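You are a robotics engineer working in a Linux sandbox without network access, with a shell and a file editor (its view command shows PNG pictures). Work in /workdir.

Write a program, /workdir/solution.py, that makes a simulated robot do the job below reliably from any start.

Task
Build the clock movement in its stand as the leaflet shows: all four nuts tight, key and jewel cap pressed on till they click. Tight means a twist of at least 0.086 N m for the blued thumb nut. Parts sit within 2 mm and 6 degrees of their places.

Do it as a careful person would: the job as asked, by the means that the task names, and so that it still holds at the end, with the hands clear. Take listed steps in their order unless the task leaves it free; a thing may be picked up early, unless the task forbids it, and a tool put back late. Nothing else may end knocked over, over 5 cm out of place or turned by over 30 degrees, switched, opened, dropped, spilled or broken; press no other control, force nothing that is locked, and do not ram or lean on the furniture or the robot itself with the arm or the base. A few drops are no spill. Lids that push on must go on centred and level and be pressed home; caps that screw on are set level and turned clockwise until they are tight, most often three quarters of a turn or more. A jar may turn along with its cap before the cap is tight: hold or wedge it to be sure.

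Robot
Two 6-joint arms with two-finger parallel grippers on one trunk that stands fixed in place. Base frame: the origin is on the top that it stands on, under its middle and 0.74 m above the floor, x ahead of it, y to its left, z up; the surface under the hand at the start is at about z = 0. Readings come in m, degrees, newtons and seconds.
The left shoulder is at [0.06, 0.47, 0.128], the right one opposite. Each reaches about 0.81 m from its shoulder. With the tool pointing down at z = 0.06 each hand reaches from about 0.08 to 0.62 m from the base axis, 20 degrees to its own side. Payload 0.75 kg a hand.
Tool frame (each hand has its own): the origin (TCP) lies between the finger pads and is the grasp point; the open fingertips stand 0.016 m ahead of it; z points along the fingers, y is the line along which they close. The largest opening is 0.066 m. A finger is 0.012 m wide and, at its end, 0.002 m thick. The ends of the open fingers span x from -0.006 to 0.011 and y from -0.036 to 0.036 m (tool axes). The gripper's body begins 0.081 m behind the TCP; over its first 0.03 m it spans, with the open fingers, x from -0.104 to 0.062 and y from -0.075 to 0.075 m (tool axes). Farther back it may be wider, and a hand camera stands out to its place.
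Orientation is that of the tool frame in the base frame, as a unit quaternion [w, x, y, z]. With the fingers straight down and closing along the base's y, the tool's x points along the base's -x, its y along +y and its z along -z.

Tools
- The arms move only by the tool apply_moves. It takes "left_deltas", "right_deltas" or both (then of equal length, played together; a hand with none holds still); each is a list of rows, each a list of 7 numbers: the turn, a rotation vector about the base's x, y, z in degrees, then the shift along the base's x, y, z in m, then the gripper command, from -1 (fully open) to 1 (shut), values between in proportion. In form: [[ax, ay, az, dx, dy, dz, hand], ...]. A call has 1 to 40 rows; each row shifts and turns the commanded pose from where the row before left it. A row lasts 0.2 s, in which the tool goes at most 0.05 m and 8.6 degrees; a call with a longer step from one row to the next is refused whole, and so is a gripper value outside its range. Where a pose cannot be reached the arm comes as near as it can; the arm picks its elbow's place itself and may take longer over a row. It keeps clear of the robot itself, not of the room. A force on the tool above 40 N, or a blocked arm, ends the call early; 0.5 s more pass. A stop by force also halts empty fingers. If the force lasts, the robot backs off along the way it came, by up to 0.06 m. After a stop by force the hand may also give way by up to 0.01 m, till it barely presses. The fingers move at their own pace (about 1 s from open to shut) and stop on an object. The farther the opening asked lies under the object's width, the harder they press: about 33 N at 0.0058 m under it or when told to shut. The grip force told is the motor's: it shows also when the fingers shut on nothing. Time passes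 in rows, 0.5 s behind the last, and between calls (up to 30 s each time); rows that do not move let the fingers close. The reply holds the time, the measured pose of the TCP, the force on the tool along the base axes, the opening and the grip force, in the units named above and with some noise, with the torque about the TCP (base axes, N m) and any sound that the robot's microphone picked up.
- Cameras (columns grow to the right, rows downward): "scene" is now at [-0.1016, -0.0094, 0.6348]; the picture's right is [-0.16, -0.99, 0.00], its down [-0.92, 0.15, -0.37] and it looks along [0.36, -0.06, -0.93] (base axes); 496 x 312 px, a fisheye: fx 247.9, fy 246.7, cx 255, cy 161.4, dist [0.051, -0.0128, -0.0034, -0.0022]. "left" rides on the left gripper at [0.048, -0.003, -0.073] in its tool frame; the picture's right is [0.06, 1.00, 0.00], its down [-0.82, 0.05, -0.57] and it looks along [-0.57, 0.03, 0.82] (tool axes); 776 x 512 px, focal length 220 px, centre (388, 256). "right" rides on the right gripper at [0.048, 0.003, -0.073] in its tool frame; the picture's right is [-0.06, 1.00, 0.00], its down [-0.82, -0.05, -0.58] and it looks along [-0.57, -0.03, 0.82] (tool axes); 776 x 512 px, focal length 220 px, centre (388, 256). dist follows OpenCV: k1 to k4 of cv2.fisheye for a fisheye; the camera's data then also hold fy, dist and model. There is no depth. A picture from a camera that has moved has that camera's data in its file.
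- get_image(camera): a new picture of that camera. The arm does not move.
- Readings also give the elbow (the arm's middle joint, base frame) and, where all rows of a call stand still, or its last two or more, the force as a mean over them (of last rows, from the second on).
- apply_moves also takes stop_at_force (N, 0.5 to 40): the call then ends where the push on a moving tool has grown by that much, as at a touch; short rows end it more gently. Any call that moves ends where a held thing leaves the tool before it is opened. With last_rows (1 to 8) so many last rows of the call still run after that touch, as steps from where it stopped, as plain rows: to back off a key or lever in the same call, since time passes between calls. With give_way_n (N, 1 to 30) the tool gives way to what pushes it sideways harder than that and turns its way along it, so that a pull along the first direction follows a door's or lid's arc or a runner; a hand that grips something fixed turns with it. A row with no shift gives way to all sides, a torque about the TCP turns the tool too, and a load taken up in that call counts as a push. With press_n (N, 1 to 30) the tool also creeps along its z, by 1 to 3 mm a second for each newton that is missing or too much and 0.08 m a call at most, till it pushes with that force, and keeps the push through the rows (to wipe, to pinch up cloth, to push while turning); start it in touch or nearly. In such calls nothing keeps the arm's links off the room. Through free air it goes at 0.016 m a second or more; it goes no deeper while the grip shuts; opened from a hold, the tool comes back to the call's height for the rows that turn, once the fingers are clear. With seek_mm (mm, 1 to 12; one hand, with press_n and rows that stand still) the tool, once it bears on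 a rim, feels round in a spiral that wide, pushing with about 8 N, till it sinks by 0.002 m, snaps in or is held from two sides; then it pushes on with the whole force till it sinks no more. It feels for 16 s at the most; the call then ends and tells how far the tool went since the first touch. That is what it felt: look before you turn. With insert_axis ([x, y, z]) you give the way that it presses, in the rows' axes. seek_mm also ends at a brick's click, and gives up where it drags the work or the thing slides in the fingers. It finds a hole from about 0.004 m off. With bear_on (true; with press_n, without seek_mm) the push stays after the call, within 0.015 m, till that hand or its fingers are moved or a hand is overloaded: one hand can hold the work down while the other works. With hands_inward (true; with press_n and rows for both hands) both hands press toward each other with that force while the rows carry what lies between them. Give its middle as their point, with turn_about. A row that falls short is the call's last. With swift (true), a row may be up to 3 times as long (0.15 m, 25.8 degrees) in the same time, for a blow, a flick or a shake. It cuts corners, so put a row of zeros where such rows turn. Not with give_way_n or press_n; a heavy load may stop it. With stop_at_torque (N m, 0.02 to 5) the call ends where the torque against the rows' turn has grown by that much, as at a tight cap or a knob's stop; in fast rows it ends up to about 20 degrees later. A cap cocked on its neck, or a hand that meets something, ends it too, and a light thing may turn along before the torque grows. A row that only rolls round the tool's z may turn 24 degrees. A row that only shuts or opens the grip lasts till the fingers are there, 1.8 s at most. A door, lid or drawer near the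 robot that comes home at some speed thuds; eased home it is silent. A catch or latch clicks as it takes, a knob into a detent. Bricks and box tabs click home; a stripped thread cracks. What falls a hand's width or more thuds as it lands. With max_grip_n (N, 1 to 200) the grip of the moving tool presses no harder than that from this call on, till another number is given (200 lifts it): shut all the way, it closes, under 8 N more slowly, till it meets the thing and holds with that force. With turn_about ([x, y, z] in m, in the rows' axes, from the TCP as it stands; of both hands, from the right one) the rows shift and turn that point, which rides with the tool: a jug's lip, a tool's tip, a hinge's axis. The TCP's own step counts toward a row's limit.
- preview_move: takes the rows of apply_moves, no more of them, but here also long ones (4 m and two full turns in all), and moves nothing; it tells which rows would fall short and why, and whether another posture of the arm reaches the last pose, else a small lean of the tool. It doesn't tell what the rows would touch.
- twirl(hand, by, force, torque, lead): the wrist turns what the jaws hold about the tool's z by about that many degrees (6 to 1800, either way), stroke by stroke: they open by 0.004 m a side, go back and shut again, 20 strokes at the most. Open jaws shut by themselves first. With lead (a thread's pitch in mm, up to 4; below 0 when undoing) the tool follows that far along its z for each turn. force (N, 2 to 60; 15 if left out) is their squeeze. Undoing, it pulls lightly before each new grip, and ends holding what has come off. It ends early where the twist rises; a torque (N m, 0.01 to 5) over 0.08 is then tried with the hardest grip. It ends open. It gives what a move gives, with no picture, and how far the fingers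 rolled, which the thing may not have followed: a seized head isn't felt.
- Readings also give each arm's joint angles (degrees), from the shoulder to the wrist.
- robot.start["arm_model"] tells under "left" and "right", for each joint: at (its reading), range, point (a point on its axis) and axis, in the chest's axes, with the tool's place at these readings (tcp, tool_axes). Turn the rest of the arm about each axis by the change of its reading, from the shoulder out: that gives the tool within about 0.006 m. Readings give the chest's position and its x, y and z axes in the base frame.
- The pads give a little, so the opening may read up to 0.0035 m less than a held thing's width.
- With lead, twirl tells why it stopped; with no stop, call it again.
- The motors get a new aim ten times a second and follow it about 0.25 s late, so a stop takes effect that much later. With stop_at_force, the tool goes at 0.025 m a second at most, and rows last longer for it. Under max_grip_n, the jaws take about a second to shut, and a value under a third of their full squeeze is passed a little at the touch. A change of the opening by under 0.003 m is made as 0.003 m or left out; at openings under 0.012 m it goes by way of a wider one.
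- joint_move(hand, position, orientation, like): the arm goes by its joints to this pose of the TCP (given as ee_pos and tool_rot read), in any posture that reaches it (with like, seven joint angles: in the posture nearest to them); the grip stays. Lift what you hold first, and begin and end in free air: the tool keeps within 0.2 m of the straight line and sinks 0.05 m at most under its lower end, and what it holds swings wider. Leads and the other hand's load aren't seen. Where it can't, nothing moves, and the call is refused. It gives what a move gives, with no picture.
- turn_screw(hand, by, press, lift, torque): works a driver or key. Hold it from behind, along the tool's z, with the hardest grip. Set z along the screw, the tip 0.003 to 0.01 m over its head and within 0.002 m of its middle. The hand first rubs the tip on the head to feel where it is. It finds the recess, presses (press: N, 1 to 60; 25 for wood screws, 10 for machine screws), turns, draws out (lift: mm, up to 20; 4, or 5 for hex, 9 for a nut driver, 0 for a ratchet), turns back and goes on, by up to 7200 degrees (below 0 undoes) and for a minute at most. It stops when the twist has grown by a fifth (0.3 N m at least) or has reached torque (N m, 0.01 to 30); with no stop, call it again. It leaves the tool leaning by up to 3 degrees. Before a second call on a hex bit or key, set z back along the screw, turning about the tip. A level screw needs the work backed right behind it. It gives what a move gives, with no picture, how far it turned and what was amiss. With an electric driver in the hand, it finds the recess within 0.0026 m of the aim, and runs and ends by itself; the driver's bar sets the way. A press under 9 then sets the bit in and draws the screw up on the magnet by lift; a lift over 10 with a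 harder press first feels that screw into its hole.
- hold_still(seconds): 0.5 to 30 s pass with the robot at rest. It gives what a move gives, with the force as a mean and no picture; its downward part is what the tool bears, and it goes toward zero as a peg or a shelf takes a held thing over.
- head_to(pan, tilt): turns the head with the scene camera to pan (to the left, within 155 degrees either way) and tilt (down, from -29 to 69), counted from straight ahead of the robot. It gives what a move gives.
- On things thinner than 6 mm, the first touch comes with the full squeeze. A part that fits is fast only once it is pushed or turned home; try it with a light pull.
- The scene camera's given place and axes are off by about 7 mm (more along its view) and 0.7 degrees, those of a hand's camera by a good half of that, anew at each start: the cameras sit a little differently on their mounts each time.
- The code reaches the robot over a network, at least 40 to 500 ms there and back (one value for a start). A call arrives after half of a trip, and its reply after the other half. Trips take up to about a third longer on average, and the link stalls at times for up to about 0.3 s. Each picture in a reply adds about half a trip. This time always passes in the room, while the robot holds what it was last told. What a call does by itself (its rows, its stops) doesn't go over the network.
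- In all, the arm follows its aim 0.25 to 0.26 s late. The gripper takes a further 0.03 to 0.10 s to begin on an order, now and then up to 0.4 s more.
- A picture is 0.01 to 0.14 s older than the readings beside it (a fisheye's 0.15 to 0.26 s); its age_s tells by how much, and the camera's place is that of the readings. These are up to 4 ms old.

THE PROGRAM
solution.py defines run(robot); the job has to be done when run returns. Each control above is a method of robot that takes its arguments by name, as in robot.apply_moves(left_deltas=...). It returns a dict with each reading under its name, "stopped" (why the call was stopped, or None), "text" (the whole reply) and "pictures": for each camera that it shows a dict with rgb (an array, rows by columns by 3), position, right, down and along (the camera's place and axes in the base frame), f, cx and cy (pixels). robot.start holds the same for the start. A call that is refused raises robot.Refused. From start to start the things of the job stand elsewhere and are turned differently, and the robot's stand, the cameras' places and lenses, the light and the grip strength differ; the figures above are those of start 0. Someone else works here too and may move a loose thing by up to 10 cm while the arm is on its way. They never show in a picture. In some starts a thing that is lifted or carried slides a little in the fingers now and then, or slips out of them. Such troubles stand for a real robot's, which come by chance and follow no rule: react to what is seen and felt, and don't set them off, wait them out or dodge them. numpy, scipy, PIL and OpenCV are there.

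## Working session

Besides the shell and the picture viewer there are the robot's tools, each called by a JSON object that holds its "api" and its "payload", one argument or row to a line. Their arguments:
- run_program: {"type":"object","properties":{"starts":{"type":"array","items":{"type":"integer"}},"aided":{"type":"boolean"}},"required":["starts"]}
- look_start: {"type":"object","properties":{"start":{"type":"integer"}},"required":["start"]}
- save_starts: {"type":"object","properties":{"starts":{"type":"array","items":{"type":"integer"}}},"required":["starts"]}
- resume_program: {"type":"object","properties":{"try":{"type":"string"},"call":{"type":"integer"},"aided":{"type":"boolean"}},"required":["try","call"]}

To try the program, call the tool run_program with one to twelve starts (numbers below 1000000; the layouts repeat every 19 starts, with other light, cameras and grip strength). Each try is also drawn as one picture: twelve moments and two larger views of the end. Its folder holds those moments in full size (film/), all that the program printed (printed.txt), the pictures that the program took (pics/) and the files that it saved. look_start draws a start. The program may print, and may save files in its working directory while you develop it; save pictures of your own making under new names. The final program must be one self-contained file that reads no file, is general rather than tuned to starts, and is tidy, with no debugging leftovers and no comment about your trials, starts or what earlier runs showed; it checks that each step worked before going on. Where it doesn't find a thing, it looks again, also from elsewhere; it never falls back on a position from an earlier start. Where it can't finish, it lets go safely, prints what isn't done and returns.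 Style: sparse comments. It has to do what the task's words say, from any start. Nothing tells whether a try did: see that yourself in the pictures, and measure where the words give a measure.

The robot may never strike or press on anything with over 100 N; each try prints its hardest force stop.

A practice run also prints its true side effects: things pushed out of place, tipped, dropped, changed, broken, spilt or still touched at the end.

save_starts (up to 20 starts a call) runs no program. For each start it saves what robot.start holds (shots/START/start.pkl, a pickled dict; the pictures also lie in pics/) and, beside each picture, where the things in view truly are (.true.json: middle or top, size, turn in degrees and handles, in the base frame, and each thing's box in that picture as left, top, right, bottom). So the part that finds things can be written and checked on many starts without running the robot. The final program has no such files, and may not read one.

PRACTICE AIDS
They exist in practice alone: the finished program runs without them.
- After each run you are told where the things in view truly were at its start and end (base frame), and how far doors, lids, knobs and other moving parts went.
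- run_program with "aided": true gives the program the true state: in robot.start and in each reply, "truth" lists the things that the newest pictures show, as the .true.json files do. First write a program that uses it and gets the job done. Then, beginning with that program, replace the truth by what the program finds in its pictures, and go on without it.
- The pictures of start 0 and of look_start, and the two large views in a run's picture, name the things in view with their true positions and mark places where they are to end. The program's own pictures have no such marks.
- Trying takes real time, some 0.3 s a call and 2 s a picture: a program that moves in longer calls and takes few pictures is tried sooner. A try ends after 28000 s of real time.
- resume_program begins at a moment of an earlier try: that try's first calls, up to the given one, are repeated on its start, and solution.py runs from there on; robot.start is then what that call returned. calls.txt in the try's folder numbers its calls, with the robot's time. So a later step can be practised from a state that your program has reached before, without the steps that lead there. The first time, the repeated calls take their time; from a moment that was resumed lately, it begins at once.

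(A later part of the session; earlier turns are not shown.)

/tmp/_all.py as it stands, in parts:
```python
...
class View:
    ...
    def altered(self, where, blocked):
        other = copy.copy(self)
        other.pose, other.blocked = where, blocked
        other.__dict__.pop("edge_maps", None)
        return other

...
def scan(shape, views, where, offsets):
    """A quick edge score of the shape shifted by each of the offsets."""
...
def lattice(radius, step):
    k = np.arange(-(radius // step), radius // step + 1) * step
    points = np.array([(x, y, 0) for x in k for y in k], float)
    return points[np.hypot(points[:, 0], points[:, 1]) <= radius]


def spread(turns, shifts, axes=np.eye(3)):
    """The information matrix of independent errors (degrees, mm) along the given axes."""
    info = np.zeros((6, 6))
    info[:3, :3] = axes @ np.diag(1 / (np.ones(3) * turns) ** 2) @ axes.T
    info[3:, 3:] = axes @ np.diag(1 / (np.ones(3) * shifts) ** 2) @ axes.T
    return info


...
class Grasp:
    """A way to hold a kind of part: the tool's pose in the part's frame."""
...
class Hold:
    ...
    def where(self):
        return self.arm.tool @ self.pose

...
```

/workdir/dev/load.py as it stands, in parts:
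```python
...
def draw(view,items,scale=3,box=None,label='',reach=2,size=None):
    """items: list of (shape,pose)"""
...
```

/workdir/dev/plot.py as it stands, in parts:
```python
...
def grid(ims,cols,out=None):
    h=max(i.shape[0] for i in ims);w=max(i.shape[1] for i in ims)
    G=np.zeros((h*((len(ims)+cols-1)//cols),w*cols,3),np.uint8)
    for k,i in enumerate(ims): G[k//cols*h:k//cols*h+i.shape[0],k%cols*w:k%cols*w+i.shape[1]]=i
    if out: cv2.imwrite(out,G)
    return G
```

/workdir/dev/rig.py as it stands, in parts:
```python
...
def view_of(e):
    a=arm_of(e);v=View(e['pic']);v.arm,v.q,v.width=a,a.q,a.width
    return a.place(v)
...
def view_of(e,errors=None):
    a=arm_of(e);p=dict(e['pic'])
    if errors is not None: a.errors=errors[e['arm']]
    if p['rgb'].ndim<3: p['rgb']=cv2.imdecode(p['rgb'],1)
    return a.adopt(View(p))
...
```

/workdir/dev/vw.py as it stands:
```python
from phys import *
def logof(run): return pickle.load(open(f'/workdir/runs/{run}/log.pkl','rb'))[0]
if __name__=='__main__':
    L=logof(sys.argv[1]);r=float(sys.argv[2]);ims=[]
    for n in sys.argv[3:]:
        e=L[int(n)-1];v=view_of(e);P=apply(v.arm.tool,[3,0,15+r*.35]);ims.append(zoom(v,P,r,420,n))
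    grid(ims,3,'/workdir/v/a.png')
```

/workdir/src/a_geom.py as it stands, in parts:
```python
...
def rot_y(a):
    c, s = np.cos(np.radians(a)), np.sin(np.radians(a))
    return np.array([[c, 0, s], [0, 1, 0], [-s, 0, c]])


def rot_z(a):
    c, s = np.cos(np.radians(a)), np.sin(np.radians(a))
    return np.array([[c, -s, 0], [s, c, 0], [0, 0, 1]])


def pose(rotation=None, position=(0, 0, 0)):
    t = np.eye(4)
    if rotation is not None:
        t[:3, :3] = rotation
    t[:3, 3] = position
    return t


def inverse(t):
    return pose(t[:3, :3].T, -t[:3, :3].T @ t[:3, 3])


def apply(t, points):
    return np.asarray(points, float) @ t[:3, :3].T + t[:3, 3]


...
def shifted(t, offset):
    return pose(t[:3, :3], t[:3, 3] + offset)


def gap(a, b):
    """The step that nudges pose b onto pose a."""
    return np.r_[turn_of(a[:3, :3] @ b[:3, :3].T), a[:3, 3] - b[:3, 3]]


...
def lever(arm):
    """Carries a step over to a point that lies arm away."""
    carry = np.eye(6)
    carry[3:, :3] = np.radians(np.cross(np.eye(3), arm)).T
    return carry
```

View /workdir/v/a.png

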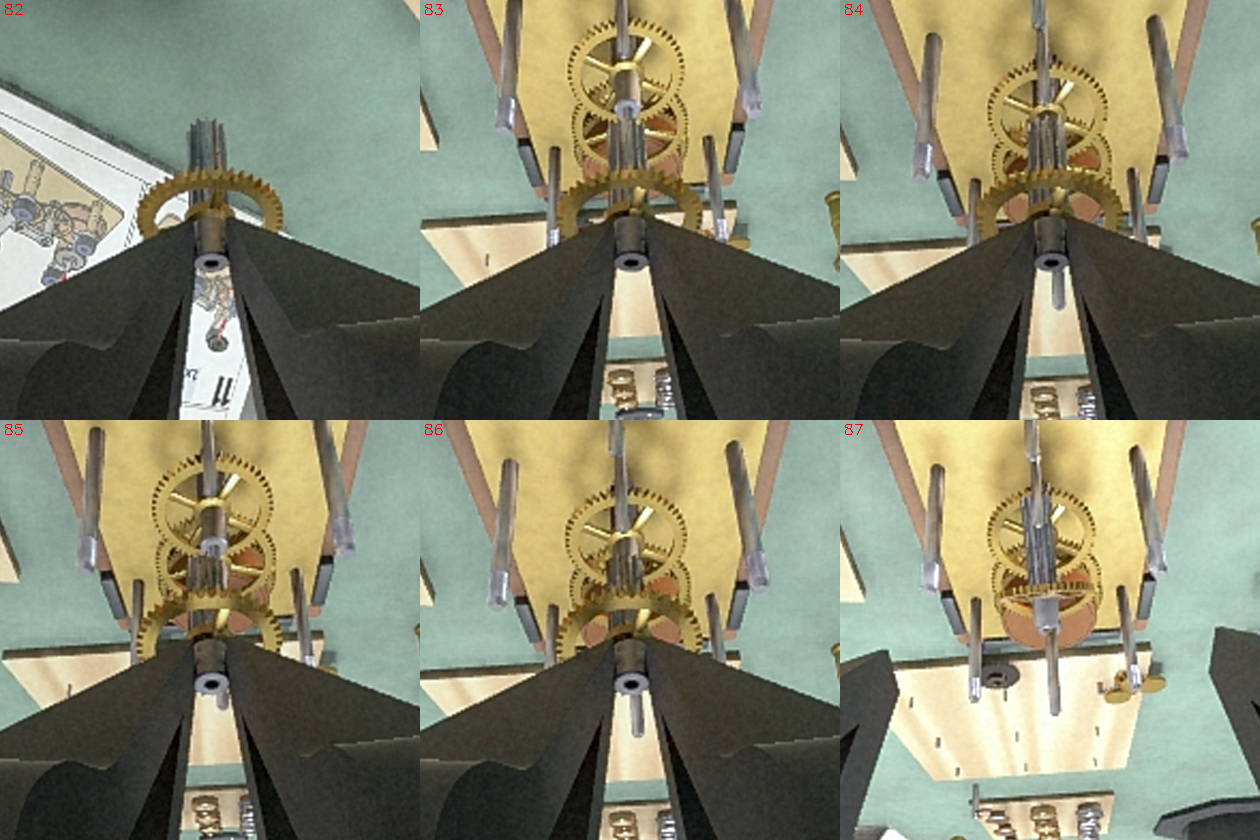

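```bash
cd /workdir; python dev/vw.py 026_start7 24 82 83 84 85 86 87
```

```text
(no output)
```

View /workdir/v/a.png

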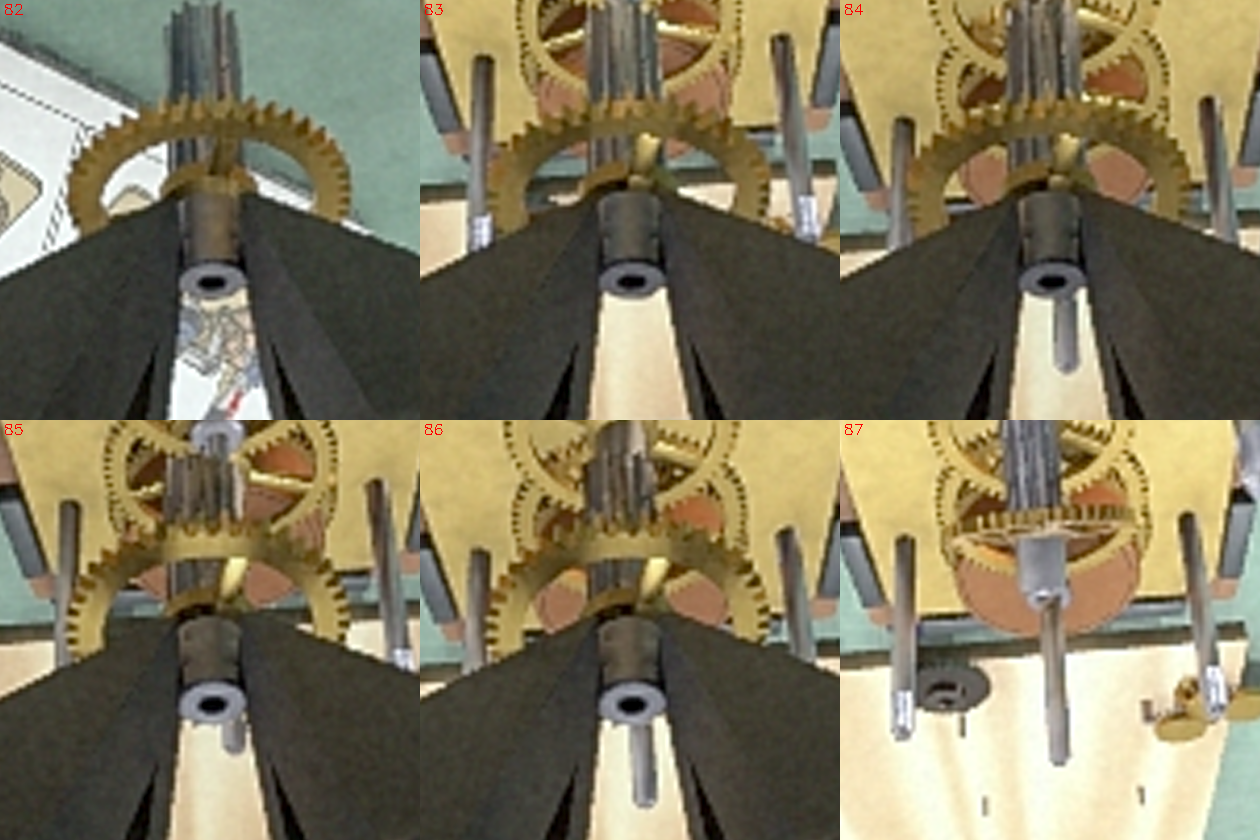

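```bash
cd /workdir; python dev/vw.py 026_start6 45 92 93 94 95 96 97
```

```text
(no output)
```

View /workdir/v/a.png

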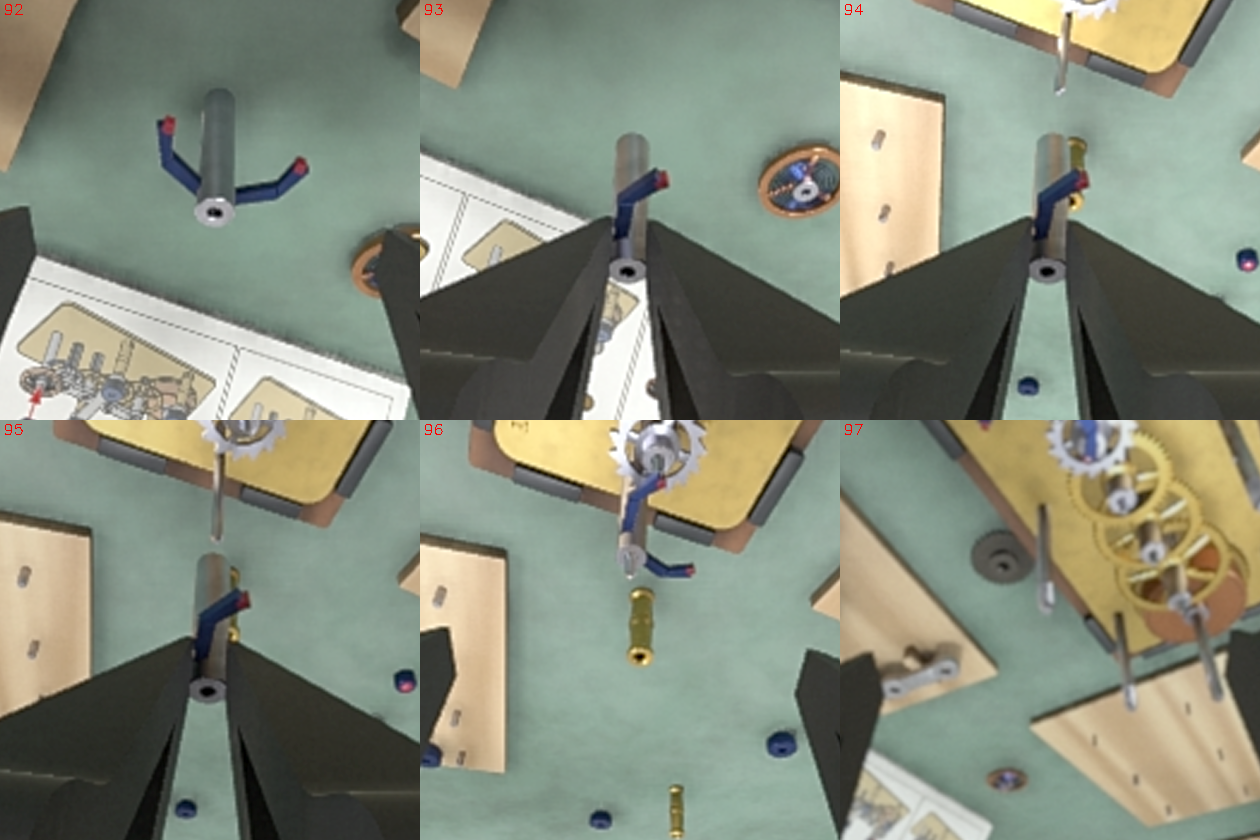

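```bash
cd /workdir; cat src/b_vision.py; grep -n '^def ' src/a_geom.py
```

```text
class Shape:
    """Edge samples and occluding solids of a rigid thing, in mm."""

    def __init__(self, spacing=1.2):
        self.spacing = spacing
        self.rows = np.zeros((0, 16))
        self.solids = np.zeros((0, 7))

    def _add(self, points, tangent, outward, side=0, radius=0, sign=0, weight=1, face=(0, 0, 0)):
        n = len(points)
        columns = [points, np.broadcast_to(tangent, (n, 3)), np.broadcast_to(outward, (n, 3))]
        columns += [np.broadcast_to(v, (n,))[:, None] for v in (side, radius, sign, weight)]
        self.rows = np.vstack([self.rows, np.hstack(columns + [np.broadcast_to(face, (n, 3))])])
        return self

    def ring(self, radius, z, at=(0, 0), arc=(0, 360), upright=False, **kind):
        n = max(3, int(np.radians(arc[1] - arc[0]) * max(radius, 2.5) / self.spacing + 0.37))
        a = np.radians(arc[0] + (arc[1] - arc[0]) * (np.arange(n) + 0.5) / n)
        out = np.c_[np.cos(a), np.sin(a), 0 * a]
        points, tangent = out * radius + [at[0], at[1], z], np.cross(UP, out)
        order = [0, 2, 1] if upright else [0, 1, 2]
        return self._add(points[:, order], tangent[:, order], out[:, order], **kind)

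    def line(self, a, b, outward, **kind):
        a, b = np.array(a, float), np.array(b, float)
        n = max(1, int(norm(b - a) / self.spacing + 0.37))
        points = a + (b - a) * ((np.arange(n) + 0.5) / n)[:, None]
        return self._add(points, unit(b - a), np.array(outward, float), **kind)

    def wall(self, radius, z0, z1, at=(0, 0), **kind):
        for side in (-1, 1):
            self.line((*at, z0), (*at, z1), UP, side=side, radius=radius, **kind)
        return self

    def solid(self, radius, z0, z1, at=(0, 0), bore=-1, upright=False):
        self.solids = np.vstack([self.solids, [*at, radius, bore, z0, z1, upright]])
        return self

    def joined(self, other, offset, weight=0.0):
        both = Shape(self.spacing)
        rows, solids = other.rows.copy(), other.solids.copy()
        rows[:, :3] += offset
        rows[:, 12] *= weight
        for s in solids:
            x, y, z = np.array(offset)[[0, 2, 1]] if s[6] else offset
            s[[0, 1, 4, 5]] += x, y, z, z
        both.rows = np.vstack([self.rows, rows]) if weight else self.rows
        both.solids = np.vstack([self.solids, solids])
        return both

    def cloud(self):
        """Points all over the solids' surfaces, about a millimetre apart."""
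        parts = []
        for x, y, radius, _, z0, z1, upright in self.solids:
            n = int(2 * np.pi * radius) + 1
            rim = np.c_[np.cos(np.arange(n) * 2 * np.pi / n), np.sin(np.arange(n) * 2 * np.pi / n), np.zeros(n)] * radius
            layers = [lattice(radius, 1.0) + UP * z for z in (z0, z1)] + [rim + UP * z for z in np.linspace(z0, z1, int(z1 - z0) + 2)]
            parts.append((np.vstack(layers) + [x, y, 0])[:, [0, 2, 1] if upright else [0, 1, 2]])
        return np.vstack(parts)

    def hides(self, points, eye, margin=-0.08):
        hidden = np.zeros(len(points), bool)
        for upright, order in ((0, [0, 1, 2]), (1, [0, 2, 1])):
            s = self.solids[self.solids[:, 6] == upright]
            if not len(s):
                continue
            p = points[:, order]
            d = eye[order] - p
            dz = np.where(np.abs(d[:, 2:]) < 1e-6, 1e-6, d[:, 2:])
            t0, t1 = (s[:, 4] - margin - p[:, 2:]) / dz, (s[:, 5] + margin - p[:, 2:]) / dz
            lo, hi = np.clip(np.minimum(t0, t1), 0, 1), np.clip(np.maximum(t0, t1), 0, 1)
            x, y = p[:, :1] - s[:, 0], p[:, 1:2] - s[:, 1]
            dx, dy = d[:, :1], d[:, 1:2]
            t = np.clip(-(x * dx + y * dy) / (dx * dx + dy * dy + 1e-9), lo, hi)
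            near, first, last = (np.hypot(x + k * dx, y + k * dy) for k in (t, lo, hi))
            hidden |= ((hi > lo) & (near < s[:, 2] + margin) & (np.maximum(first, last) > s[:, 3] - margin)).any(1)
        return hidden

    def seen_from(self, eye):
        """Sample points and their outward directions, with silhouettes placed for this eye."""
        points, outward = self.rows[:, :3].copy(), self.rows[:, 6:9].copy()
        wall = self.rows[:, 9] != 0
        d = eye[:2] - points[wall, :2]
        radius = self.rows[wall, 10]
        spread = np.arccos(np.minimum(radius / np.maximum(np.hypot(*d.T), 1e-6), 1))
        a = np.arctan2(d[:, 1], d[:, 0]) + self.rows[wall, 9] * spread
        outward[wall] = np.c_[np.cos(a), np.sin(a), 0 * a]
        points[wall] += outward[wall] * radius[:, None]
        return points, outward


def sample(image, uv):
    flat = uv.reshape(uv.shape[0], -1, 2).astype(np.float32)
    values = cv2.remap(image, flat, None, cv2.INTER_LINEAR, borderMode=cv2.BORDER_REPLICATE)
    return values.reshape(uv.shape[:-1] + image.shape[2:])


class View:
    """A hand camera's picture with its colour gradients."""

    def __init__(self, picture):
        self.rgb = picture["rgb"][:400].copy()
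        self.f = picture["f"]
        self.centre = np.array([picture["cx"], picture["cy"]]) - 0.5
        self.size = np.array(self.rgb.shape[1::-1])
        axes = np.c_[picture["right"], picture["down"], picture["along"]]
        self.read = pose(Rotation.from_matrix(axes).as_matrix(), np.array(picture["position"]) * 1000)
        self.pose = self.read
        self.blocked = np.zeros(self.rgb.shape[:2], np.uint8)
        mix = np.float32([[0.35, 0.45, 0.2], [0.8, -0.8, 0], [0.35, 0.35, -0.7]])
        colour = cv2.GaussianBlur(cv2.transform(self.rgb.astype(np.float32), mix), (0, 0), 0.6)
        self.dx = cv2.Scharr(colour, -1, 1, 0).astype(np.int16)
        self.dy = cv2.Scharr(colour, -1, 0, 1).astype(np.int16)
        self.level = cv2.blur(colour[..., 0], (7, 7)).astype(np.uint8)

    def mask_fingers(self, lens, width):
        for side in (-1, 1):
            corners = np.array(FINGER_OUTLINE) * [1, side, 1] + [0, side * width / 2, 0]
            uv = self.pixels(apply(inverse(lens), corners))
            below = [[uv[-1, 0], 2000], [uv[0, 0], 2000]]
            cv2.fillPoly(self.blocked, [np.vstack([uv, below]).round().astype(np.int32)], 1)
        self.blocked = cv2.dilate(self.blocked, np.ones((5, 5)))

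    def altered(self, where, blocked):
        other = copy.copy(self)
        other.pose, other.blocked = where, blocked
        other.__dict__.pop("edge_maps", None)
        return other

    def without(self, points):
        """The same view with whatever these points cover left out."""
        cover = np.zeros_like(self.blocked)
        cv2.fillConvexPoly(cover, cv2.convexHull(self.project(points).clip(-2000, 2000).astype(np.int32)), 1)
        return self.altered(self.pose, self.blocked | cv2.dilate(cover, np.ones((7, 7))))

    def edge_maps(self):
        """Edge clarity for eight directions of the normal, widened by a pixel or two."""
        dx, dy = self.dx.astype(np.float32) / 32, self.dy.astype(np.float32) / 32
        ones = np.ones((1, 3), np.float32)
        xx, xy, yy = (cv2.GaussianBlur(cv2.transform(p, ones), (3, 3), 0.6) for p in (dx * dx, dx * dy, dy * dy))
        half, maps = (1.5 + np.float32(0.035) * self.level) ** 2, []
        for a in np.arange(8) * np.pi / 8:
            c, s = float(np.cos(a)), float(np.sin(a))
            across = np.maximum(c * c * xx + 2 * c * s * xy + s * s * yy, 0)
            net = np.maximum(np.sqrt(across) - 1.5 * np.sqrt(np.maximum(xx + yy - across, 0)), 0) ** 2
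            clarity = (255 * net / (net + half)).astype(np.uint8) * (1 - self.blocked)
            maps.append(cv2.GaussianBlur(clarity, (0, 0), 0.8))
        return np.array(maps)

    def pixels(self, in_camera):
        return in_camera[..., :2] / np.maximum(in_camera[..., 2:], 1.0) * self.f + self.centre

    def project(self, points):
        return self.pixels(apply(inverse(self.pose), points))

    def rays(self, uv):
        flat = (np.asarray(uv, float) - self.centre) / self.f
        return np.concatenate([flat, np.ones_like(flat[..., :1])], -1) @ self.pose[:3, :3].T

    def on_level(self, uv, z):
        ray = self.rays(uv)
        return self.pose[:3, 3] + ray * ((z - self.pose[2, 3]) / np.minimum(ray[..., 2:], -1e-3))

    def on_mat(self):
        return self.on_level(np.dstack(np.meshgrid(*map(np.arange, self.size))), 0)

    def clear(self, uv):
        inside = np.all((uv > 2) & (uv < self.size - 3), -1)
        at = np.clip(uv + 0.5, 0, self.size - 1).astype(int)
        return inside & (self.blocked[at[..., 1], at[..., 0]] == 0)

    def outline(self, shape, where, eye=None):
        """The visible edge samples: index, point in the camera's frame, pixel and outward pixel normal."""
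        to_camera = inverse(self.pose if eye is None else eye) @ where
        origin = inverse(to_camera)[:3, 3]
        points, outward = shape.seen_from(origin)
        seen = apply(to_camera, points)
        uv = self.pixels(seen)
        along = self.pixels(apply(to_camera, points + 0.1 * shape.rows[:, 3:6])) - uv
        away = self.pixels(apply(to_camera, points + 0.1 * outward)) - uv
        normal = unit(along[:, ::-1] * [1, -1])
        normal *= np.where((normal * away).sum(1) < 0, -1, 1)[:, None]
        length = np.linalg.norm(along, axis=1) * 10 * seen[:, 2] / self.f
        facing = (shape.rows[:, 13:] * (origin - points)).sum(1) >= 0
        keep = np.flatnonzero(self.clear(uv) & facing & (seen[:, 2] > 15) & (length > 0.15))
        keep = keep[~shape.hides(points[keep], origin)]
        weight = shape.rows[keep, 12] * np.minimum(length[keep], 1)
        return keep, seen[keep], uv[keep], normal[keep], weight

    def strength(self, uv, normal, sign):
        """How clearly an edge with this normal runs through each pixel, from 0 to 1, and its raw slope."""
        tangent = normal[..., ::-1] * [1, -1]
        gx = sum(sample(self.dx, uv + k * tangent) for k in (-1, 0, 1)) / 96
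        gy = sum(sample(self.dy, uv + k * tangent) for k in (-1, 0, 1)) / 96
        across = gx * normal[..., :1] + gy * normal[..., 1:]
        slope = np.linalg.norm(across, axis=-1)
        askew = np.linalg.norm(gx * tangent[..., :1] + gy * tangent[..., 1:], axis=-1)
        net = np.maximum(slope - askew, 0) * np.where(sign * across[..., 0] > 0, 0.15, 1)
        half = 1.5 + 0.035 * sample(self.level, uv)
        return net ** 2 / (net ** 2 + half ** 2), slope

    def nearest_edges(self, uv, normal, sign, reach):
        steps = np.arange(-np.ceil(reach) - 1, np.ceil(reach) + 1.1, 0.5)
        line = uv[:, None] + steps[:, None] * normal[:, None]
        clarity, slope = self.strength(line, normal[:, None], sign[:, None])
        left, mid, right = slope[:, :-4], slope[:, 2:-2], slope[:, 4:]
        peak = (mid >= slope[:, 1:-3]) & (mid > slope[:, 3:-1]) & self.clear(line[:, 2:-2])
        offset = steps[2:-2] + np.clip(0.5 * (left - right) / np.minimum(left - 2 * mid + right, -1e-3), -0.5, 0.5)
        merit = peak * clarity[:, 2:-2] * mid ** 0.5 * np.exp(-(offset / reach) ** 2 * 1.5)
        at = np.arange(len(uv)), merit.argmax(1)
        return offset[at], (peak * clarity[:, 2:-2])[at]


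class Fit:
    def __init__(self, where, info, score, seen):
        self.pose, self.info, self.score, self.seen = where, info, score, seen


def fit(shape, views, where, prior=None, centre=None, reaches=(5, 3.5, 2.5, 2, 1.5, 1.5)):
    """Moves a shape's pose onto the edges in the views; prior is an information matrix about centre."""
    centre = where if centre is None else centre
    prior = np.eye(6) * 1e-4 if prior is None else prior
    info, score, seen = prior, 0.0, 0.0
    for reach in reaches:
        slopes, offsets, weights, counts = [], [], [], []
        for view in views:
            keep, points, uv, normal, weight = view.outline(shape, where)
            if not len(keep):
                continue
            offset, clarity = view.nearest_edges(uv, normal, shape.rows[keep, 11], reach)
            depth = points[:, 2:]
            pull = np.c_[normal, -(normal * points[:, :2]).sum(1, keepdims=True) / depth] * view.f / depth
            pull = pull @ view.pose[:3, :3].T
            arm = apply(view.pose, points) - where[:3, 3]
            slopes.append(np.c_[np.radians(np.cross(arm, pull)), pull])
            offsets.append(offset)
            weights.append(weight * clarity)
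            counts.append(weight)
        if not slopes:
            return Fit(where, prior, 0.0, 0.0)
        slopes, offsets, weights, counts = map(np.concatenate, (slopes, offsets, weights, counts))
        drift, step, scale = gap(where, centre), np.zeros(6), 0.35 * reach
        for _ in range(4):
            w = weights / (1 + ((offsets - slopes @ step) / scale) ** 2) / (scale + 0.3) ** 2
            info = slopes.T @ (slopes * w[:, None]) + prior
            step = np.linalg.solve(info, slopes.T @ (w * offsets) - prior @ drift)
        where = nudged(where, step)
        seen = counts.sum() / shape.rows[:, 12].sum()
        score = (weights * np.exp(-((offsets - slopes @ step) / 1.0) ** 2)).sum() / counts.sum()
    return Fit(where, info, score, seen)


def scan(shape, views, where, offsets):
    """A quick edge score of the shape shifted by each of the offsets."""
    total, count = np.zeros(len(offsets)), 1e-6
    for view in views:
        _, _, uv, normal, weight = view.outline(shape, where)
        if weight.sum() < 0.15 * shape.rows[:, 12].sum():
            continue
        uv, normal, weight = (values[::len(uv) // 150 + 1] for values in (uv, normal, weight))
        moved = view.project(where[:3, 3] + offsets) - view.project(where[:3, 3])
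        u, v = ((np.int32(uv[:, k] * 8 + 4) + np.int32(moved[:, k, None] * 8)) >> 3 for k in (0, 1))
        direction = np.int32(np.round(np.arctan2(normal[:, 1], normal[:, 0]) * 8 / np.pi)) % 8
        rows, columns = view.blocked.shape
        at = (direction * rows + v.clip(0, rows - 1)) * columns + u.clip(0, columns - 1)
        total += view.edge_maps.take(at) @ np.float32(weight / 255)
        count += weight.sum()
    return total / count


def lattice(radius, step):
    k = np.arange(-(radius // step), radius // step + 1) * step
    points = np.array([(x, y, 0) for x in k for y in k], float)
    return points[np.hypot(points[:, 0], points[:, 1]) <= radius]


def spread(turns, shifts, axes=np.eye(3)):
    """The information matrix of independent errors (degrees, mm) along the given axes."""
    info = np.zeros((6, 6))
    info[:3, :3] = axes @ np.diag(1 / (np.ones(3) * turns) ** 2) @ axes.T
    info[3:, 3:] = axes @ np.diag(1 / (np.ones(3) * shifts) ** 2) @ axes.T
    return info
16:def unit(v):
21:def norm(v):
25:def wrap(angle, period=360.0):
29:def turn(degrees):
33:def turn_of(matrix):
37:def rot_x(a):
42:def rot_y(a):
47:def rot_z(a):
52:def pose(rotation=None, position=(0, 0, 0)):
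60:def inverse(t):
64:def apply(t, points):
68:def nudged(t, step):
73:def shifted(t, offset):
77:def gap(a, b):
82:def heading(v):
86:def angle_between(a, b):
90:def swing(a, b):
95:def both_halves(axes):
100:def lever(arm):
```

```bash
cd /workdir; sed -n 66,104p src/a_geom.py; cat dev/edit.py; cat > /tmp/f1.py <<'E'
import sys;sys.path.insert(0,'/workdir/dev')
from vw import *
PINCH=TIP-[0,0,2.5]
def test(run,nums,kind,yaw,pitch):
    L=logof(run);g=Grasp(kind.grips[0],yaw,pitch);P=inverse(g.tool);ims=[]
    for n in nums:
        v=view_of(L[n-1]);near=v.altered(v.arm.lens,v.blocked);shape=kind.shape;t=time.time()
        def refined(where,turns,shifts):
            A=lever(PINCH-where[:3,3]);return fit(shape,[near],where,A.T@spread(turns,shifts)@A,reaches=(3,2.5,2,1.5,1.5))
        offs=lattice(7,.6)[:,[0,2,1]];res=[]
        cands=[pose(rot_y(l),PINCH-rot_y(l)@PINCH)@P for l in range(-36,37,4)]+[P@pose(rot_z(s)) for s in range(-90,91,10) if kind.period]
        for i,w in enumerate(cands):
            s=scan(shape,[near],w,offs);res.append((s.max(),i,shifted(w,offs[s.argmax()])))
        t1=time.time()-t;res.sort(key=lambda r:-r[0]);out=[refined(P,(.7,1.5,1),.3)]+[refined(r[2],(2,5,4),(2,.5,2)) for r in res[:4]]
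        print(n,round(t1,2),round(time.time()-t,2),[(r[1],round(r[0],2)) for r in res[:5]])
        for f in out: print('    ',round(f.score,2),gap(f.pose,P)[:3].round(1),(apply(f.pose@inverse(P),PINCH)-PINCH).round(1))
        b=max(out,key=lambda f:f.score);ims.append(draw(near,[(shape,b.pose)],size=400,label=str(n)))
    return ims
ims=test('026_start7',[82,84,85,86],SMALL,0,32)+test('026_start6',[93,95],ANCHOR,15,20)
grid(ims,3,'/workdir/v/a.png')
E
python /tmp/f1.py
```

```text
def nudged(t, step):
    """Turns a pose about its own origin by step[:3] (degrees) and shifts it by step[3:]."""
    return pose(turn(step[:3]) @ t[:3, :3], t[:3, 3] + step[3:])


def shifted(t, offset):
    return pose(t[:3, :3], t[:3, 3] + offset)


def gap(a, b):
    """The step that nudges pose b onto pose a."""
    return np.r_[turn_of(a[:3, :3] @ b[:3, :3].T), a[:3, 3] - b[:3, 3]]


def heading(v):
    return float(np.degrees(np.arctan2(v[1], v[0])))


def angle_between(a, b):
    return float(np.degrees(np.arccos(np.clip(unit(a) @ unit(b), -1, 1))))


def swing(a, b):
    """The smallest rotation that takes direction a to direction b."""
    return turn(unit(np.cross(a, b)) * angle_between(a, b))


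def both_halves(axes):
    """Applies a rotation to both halves of a step."""
    return np.kron(np.eye(2), axes[:3, :3])


def lever(arm):
    """Carries a step over to a point that lies arm away."""
    carry = np.eye(6)
    carry[3:, :3] = np.radians(np.cross(np.eye(3), arm)).T
    return carry
def edit(f,*pairs):
    f='/workdir/src/'+f;s=open(f).read()
    for a,b in pairs:
        if isinstance(a,tuple):
            i=s.index(a[0]);j=s.index(a[1],i) if a[1] else len(s);s=s[:i]+b+s[j:]
        else:
            assert s.count(a)==1,(f,a,s.count(a));s=s.replace(a,b)
    open(f,'w').write(s)
82 0.05 0.08 [(8, np.float64(0.56)), (9, np.float64(0.55)), (10, np.float64(0.53)), (7, np.float64(0.53)), (6, np.float64(0.52))]
     0.66 [-0.1 -1.1  0.2] [ 0.1 -0.  -0.1]
     0.7 [-0.1 -4.7  0.3] [ 0.5 -0.  -1. ]
     0.45 [-0.   0.9  1. ] [-1.  -0.2  4.3]
     0.7 [-0.2 -4.2  0.3] [ 0.3 -0.  -0.6]
     0.7 [-0.1 -4.6  0.5] [ 0.2 -0.  -0.4]
84 0.03 0.06 [(7, np.float64(0.43)), (9, np.float64(0.42)), (8, np.float64(0.41)), (10, np.float64(0.4)), (6, np.float64(0.38))]
     0.58 [-0.1 -0.4  0.1] [ 0.2  0.  -0. ]
     0.39 [ 0.  -1.2  0.4] [-1.3 -0.1  4.8]
     0.43 [0.2 6.  1.4] [-2.3 -0.2  9.4]
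     0.42 [0.1 0.9 0.6] [-1.2 -0.1  4.9]
     0.42 [-0.   4.   0.6] [-1.  -0.1  4.8]
85 0.02 0.06 [(8, np.float64(0.52)), (7, np.float64(0.5)), (9, np.float64(0.5)), (6, np.float64(0.49)), (5, np.float64(0.47))]
     0.6 [ 0.7 -3.1 -0.8] [-0.1 -0.1 -0. ]
     0.7 [ 0.6 -8.6 -1.4] [-0.2 -0.  -0.2]
     0.7 [  0.7 -10.5  -1.4] [-0.3 -0.  -0.1]
     0.69 [ 0.7 -8.2 -1.3] [-0.  -0.  -0.6]
     0.69 [  0.7 -10.9  -1.4] [-0.3 -0.  -0. ]
86 0.03 0.06 [(7, np.float64(0.46)), (8, np.float64(0.45)), (6, np.float64(0.44)), (9, np.float64(0.44)), (5, np.float64(0.44))]
     0.58 [ 0.4 -2.6 -0.4] [-0.1 -0.1 -0. ]
     0.39 [ 0.7 -2.4 -0.7] [-1.4 -0.1  4.3]
     0.66 [ 0.5 -8.6 -1. ] [-0.2 -0.1 -0.2]
     0.68 [ 0.6 -9.7 -0.9] [-0.3 -0.1 -0.1]
     0.64 [ 0.4 -5.  -1. ] [ 0.3 -0.1 -1.1]
93 0.04 0.08 [(23, np.float64(0.6)), (24, np.float64(0.5)), (22, np.float64(0.45)), (35, np.float64(0.45)), (36, np.float64(0.45))]
     0.12 [-0.1 -0.4  0.1] [0.2 0.  0.1]
     0.76 [16.3  0.2 43.9] [-4.1  0.6  0.5]
     0.75 [15.9  0.  43.6] [-3.7  0.6 -0.1]
     0.6 [20.6  1.2 54. ] [-5.3  0.8  2.4]
     0.65 [-26.3   1.5 -69.8] [-5.6 -0.9  2.6]
95 0.05 0.08 [(23, np.float64(0.61)), (24, np.float64(0.49)), (35, np.float64(0.47)), (22, np.float64(0.46)), (21, np.float64(0.42))]
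     0.15 [-0.  -0.3  0. ] [0.2 0.1 0.1]
     0.81 [16.3  0.4 44.7] [-4.   0.6  0.5]
     0.48 [15.8  0.3 40.5] [-2.8  1.1 -4.1]
     0.64 [-26.3   1.5 -68.6] [-5.9 -0.8  3.2]
     0.62 [20.5  1.2 54.5] [-5.1  0.7  2.1]
```

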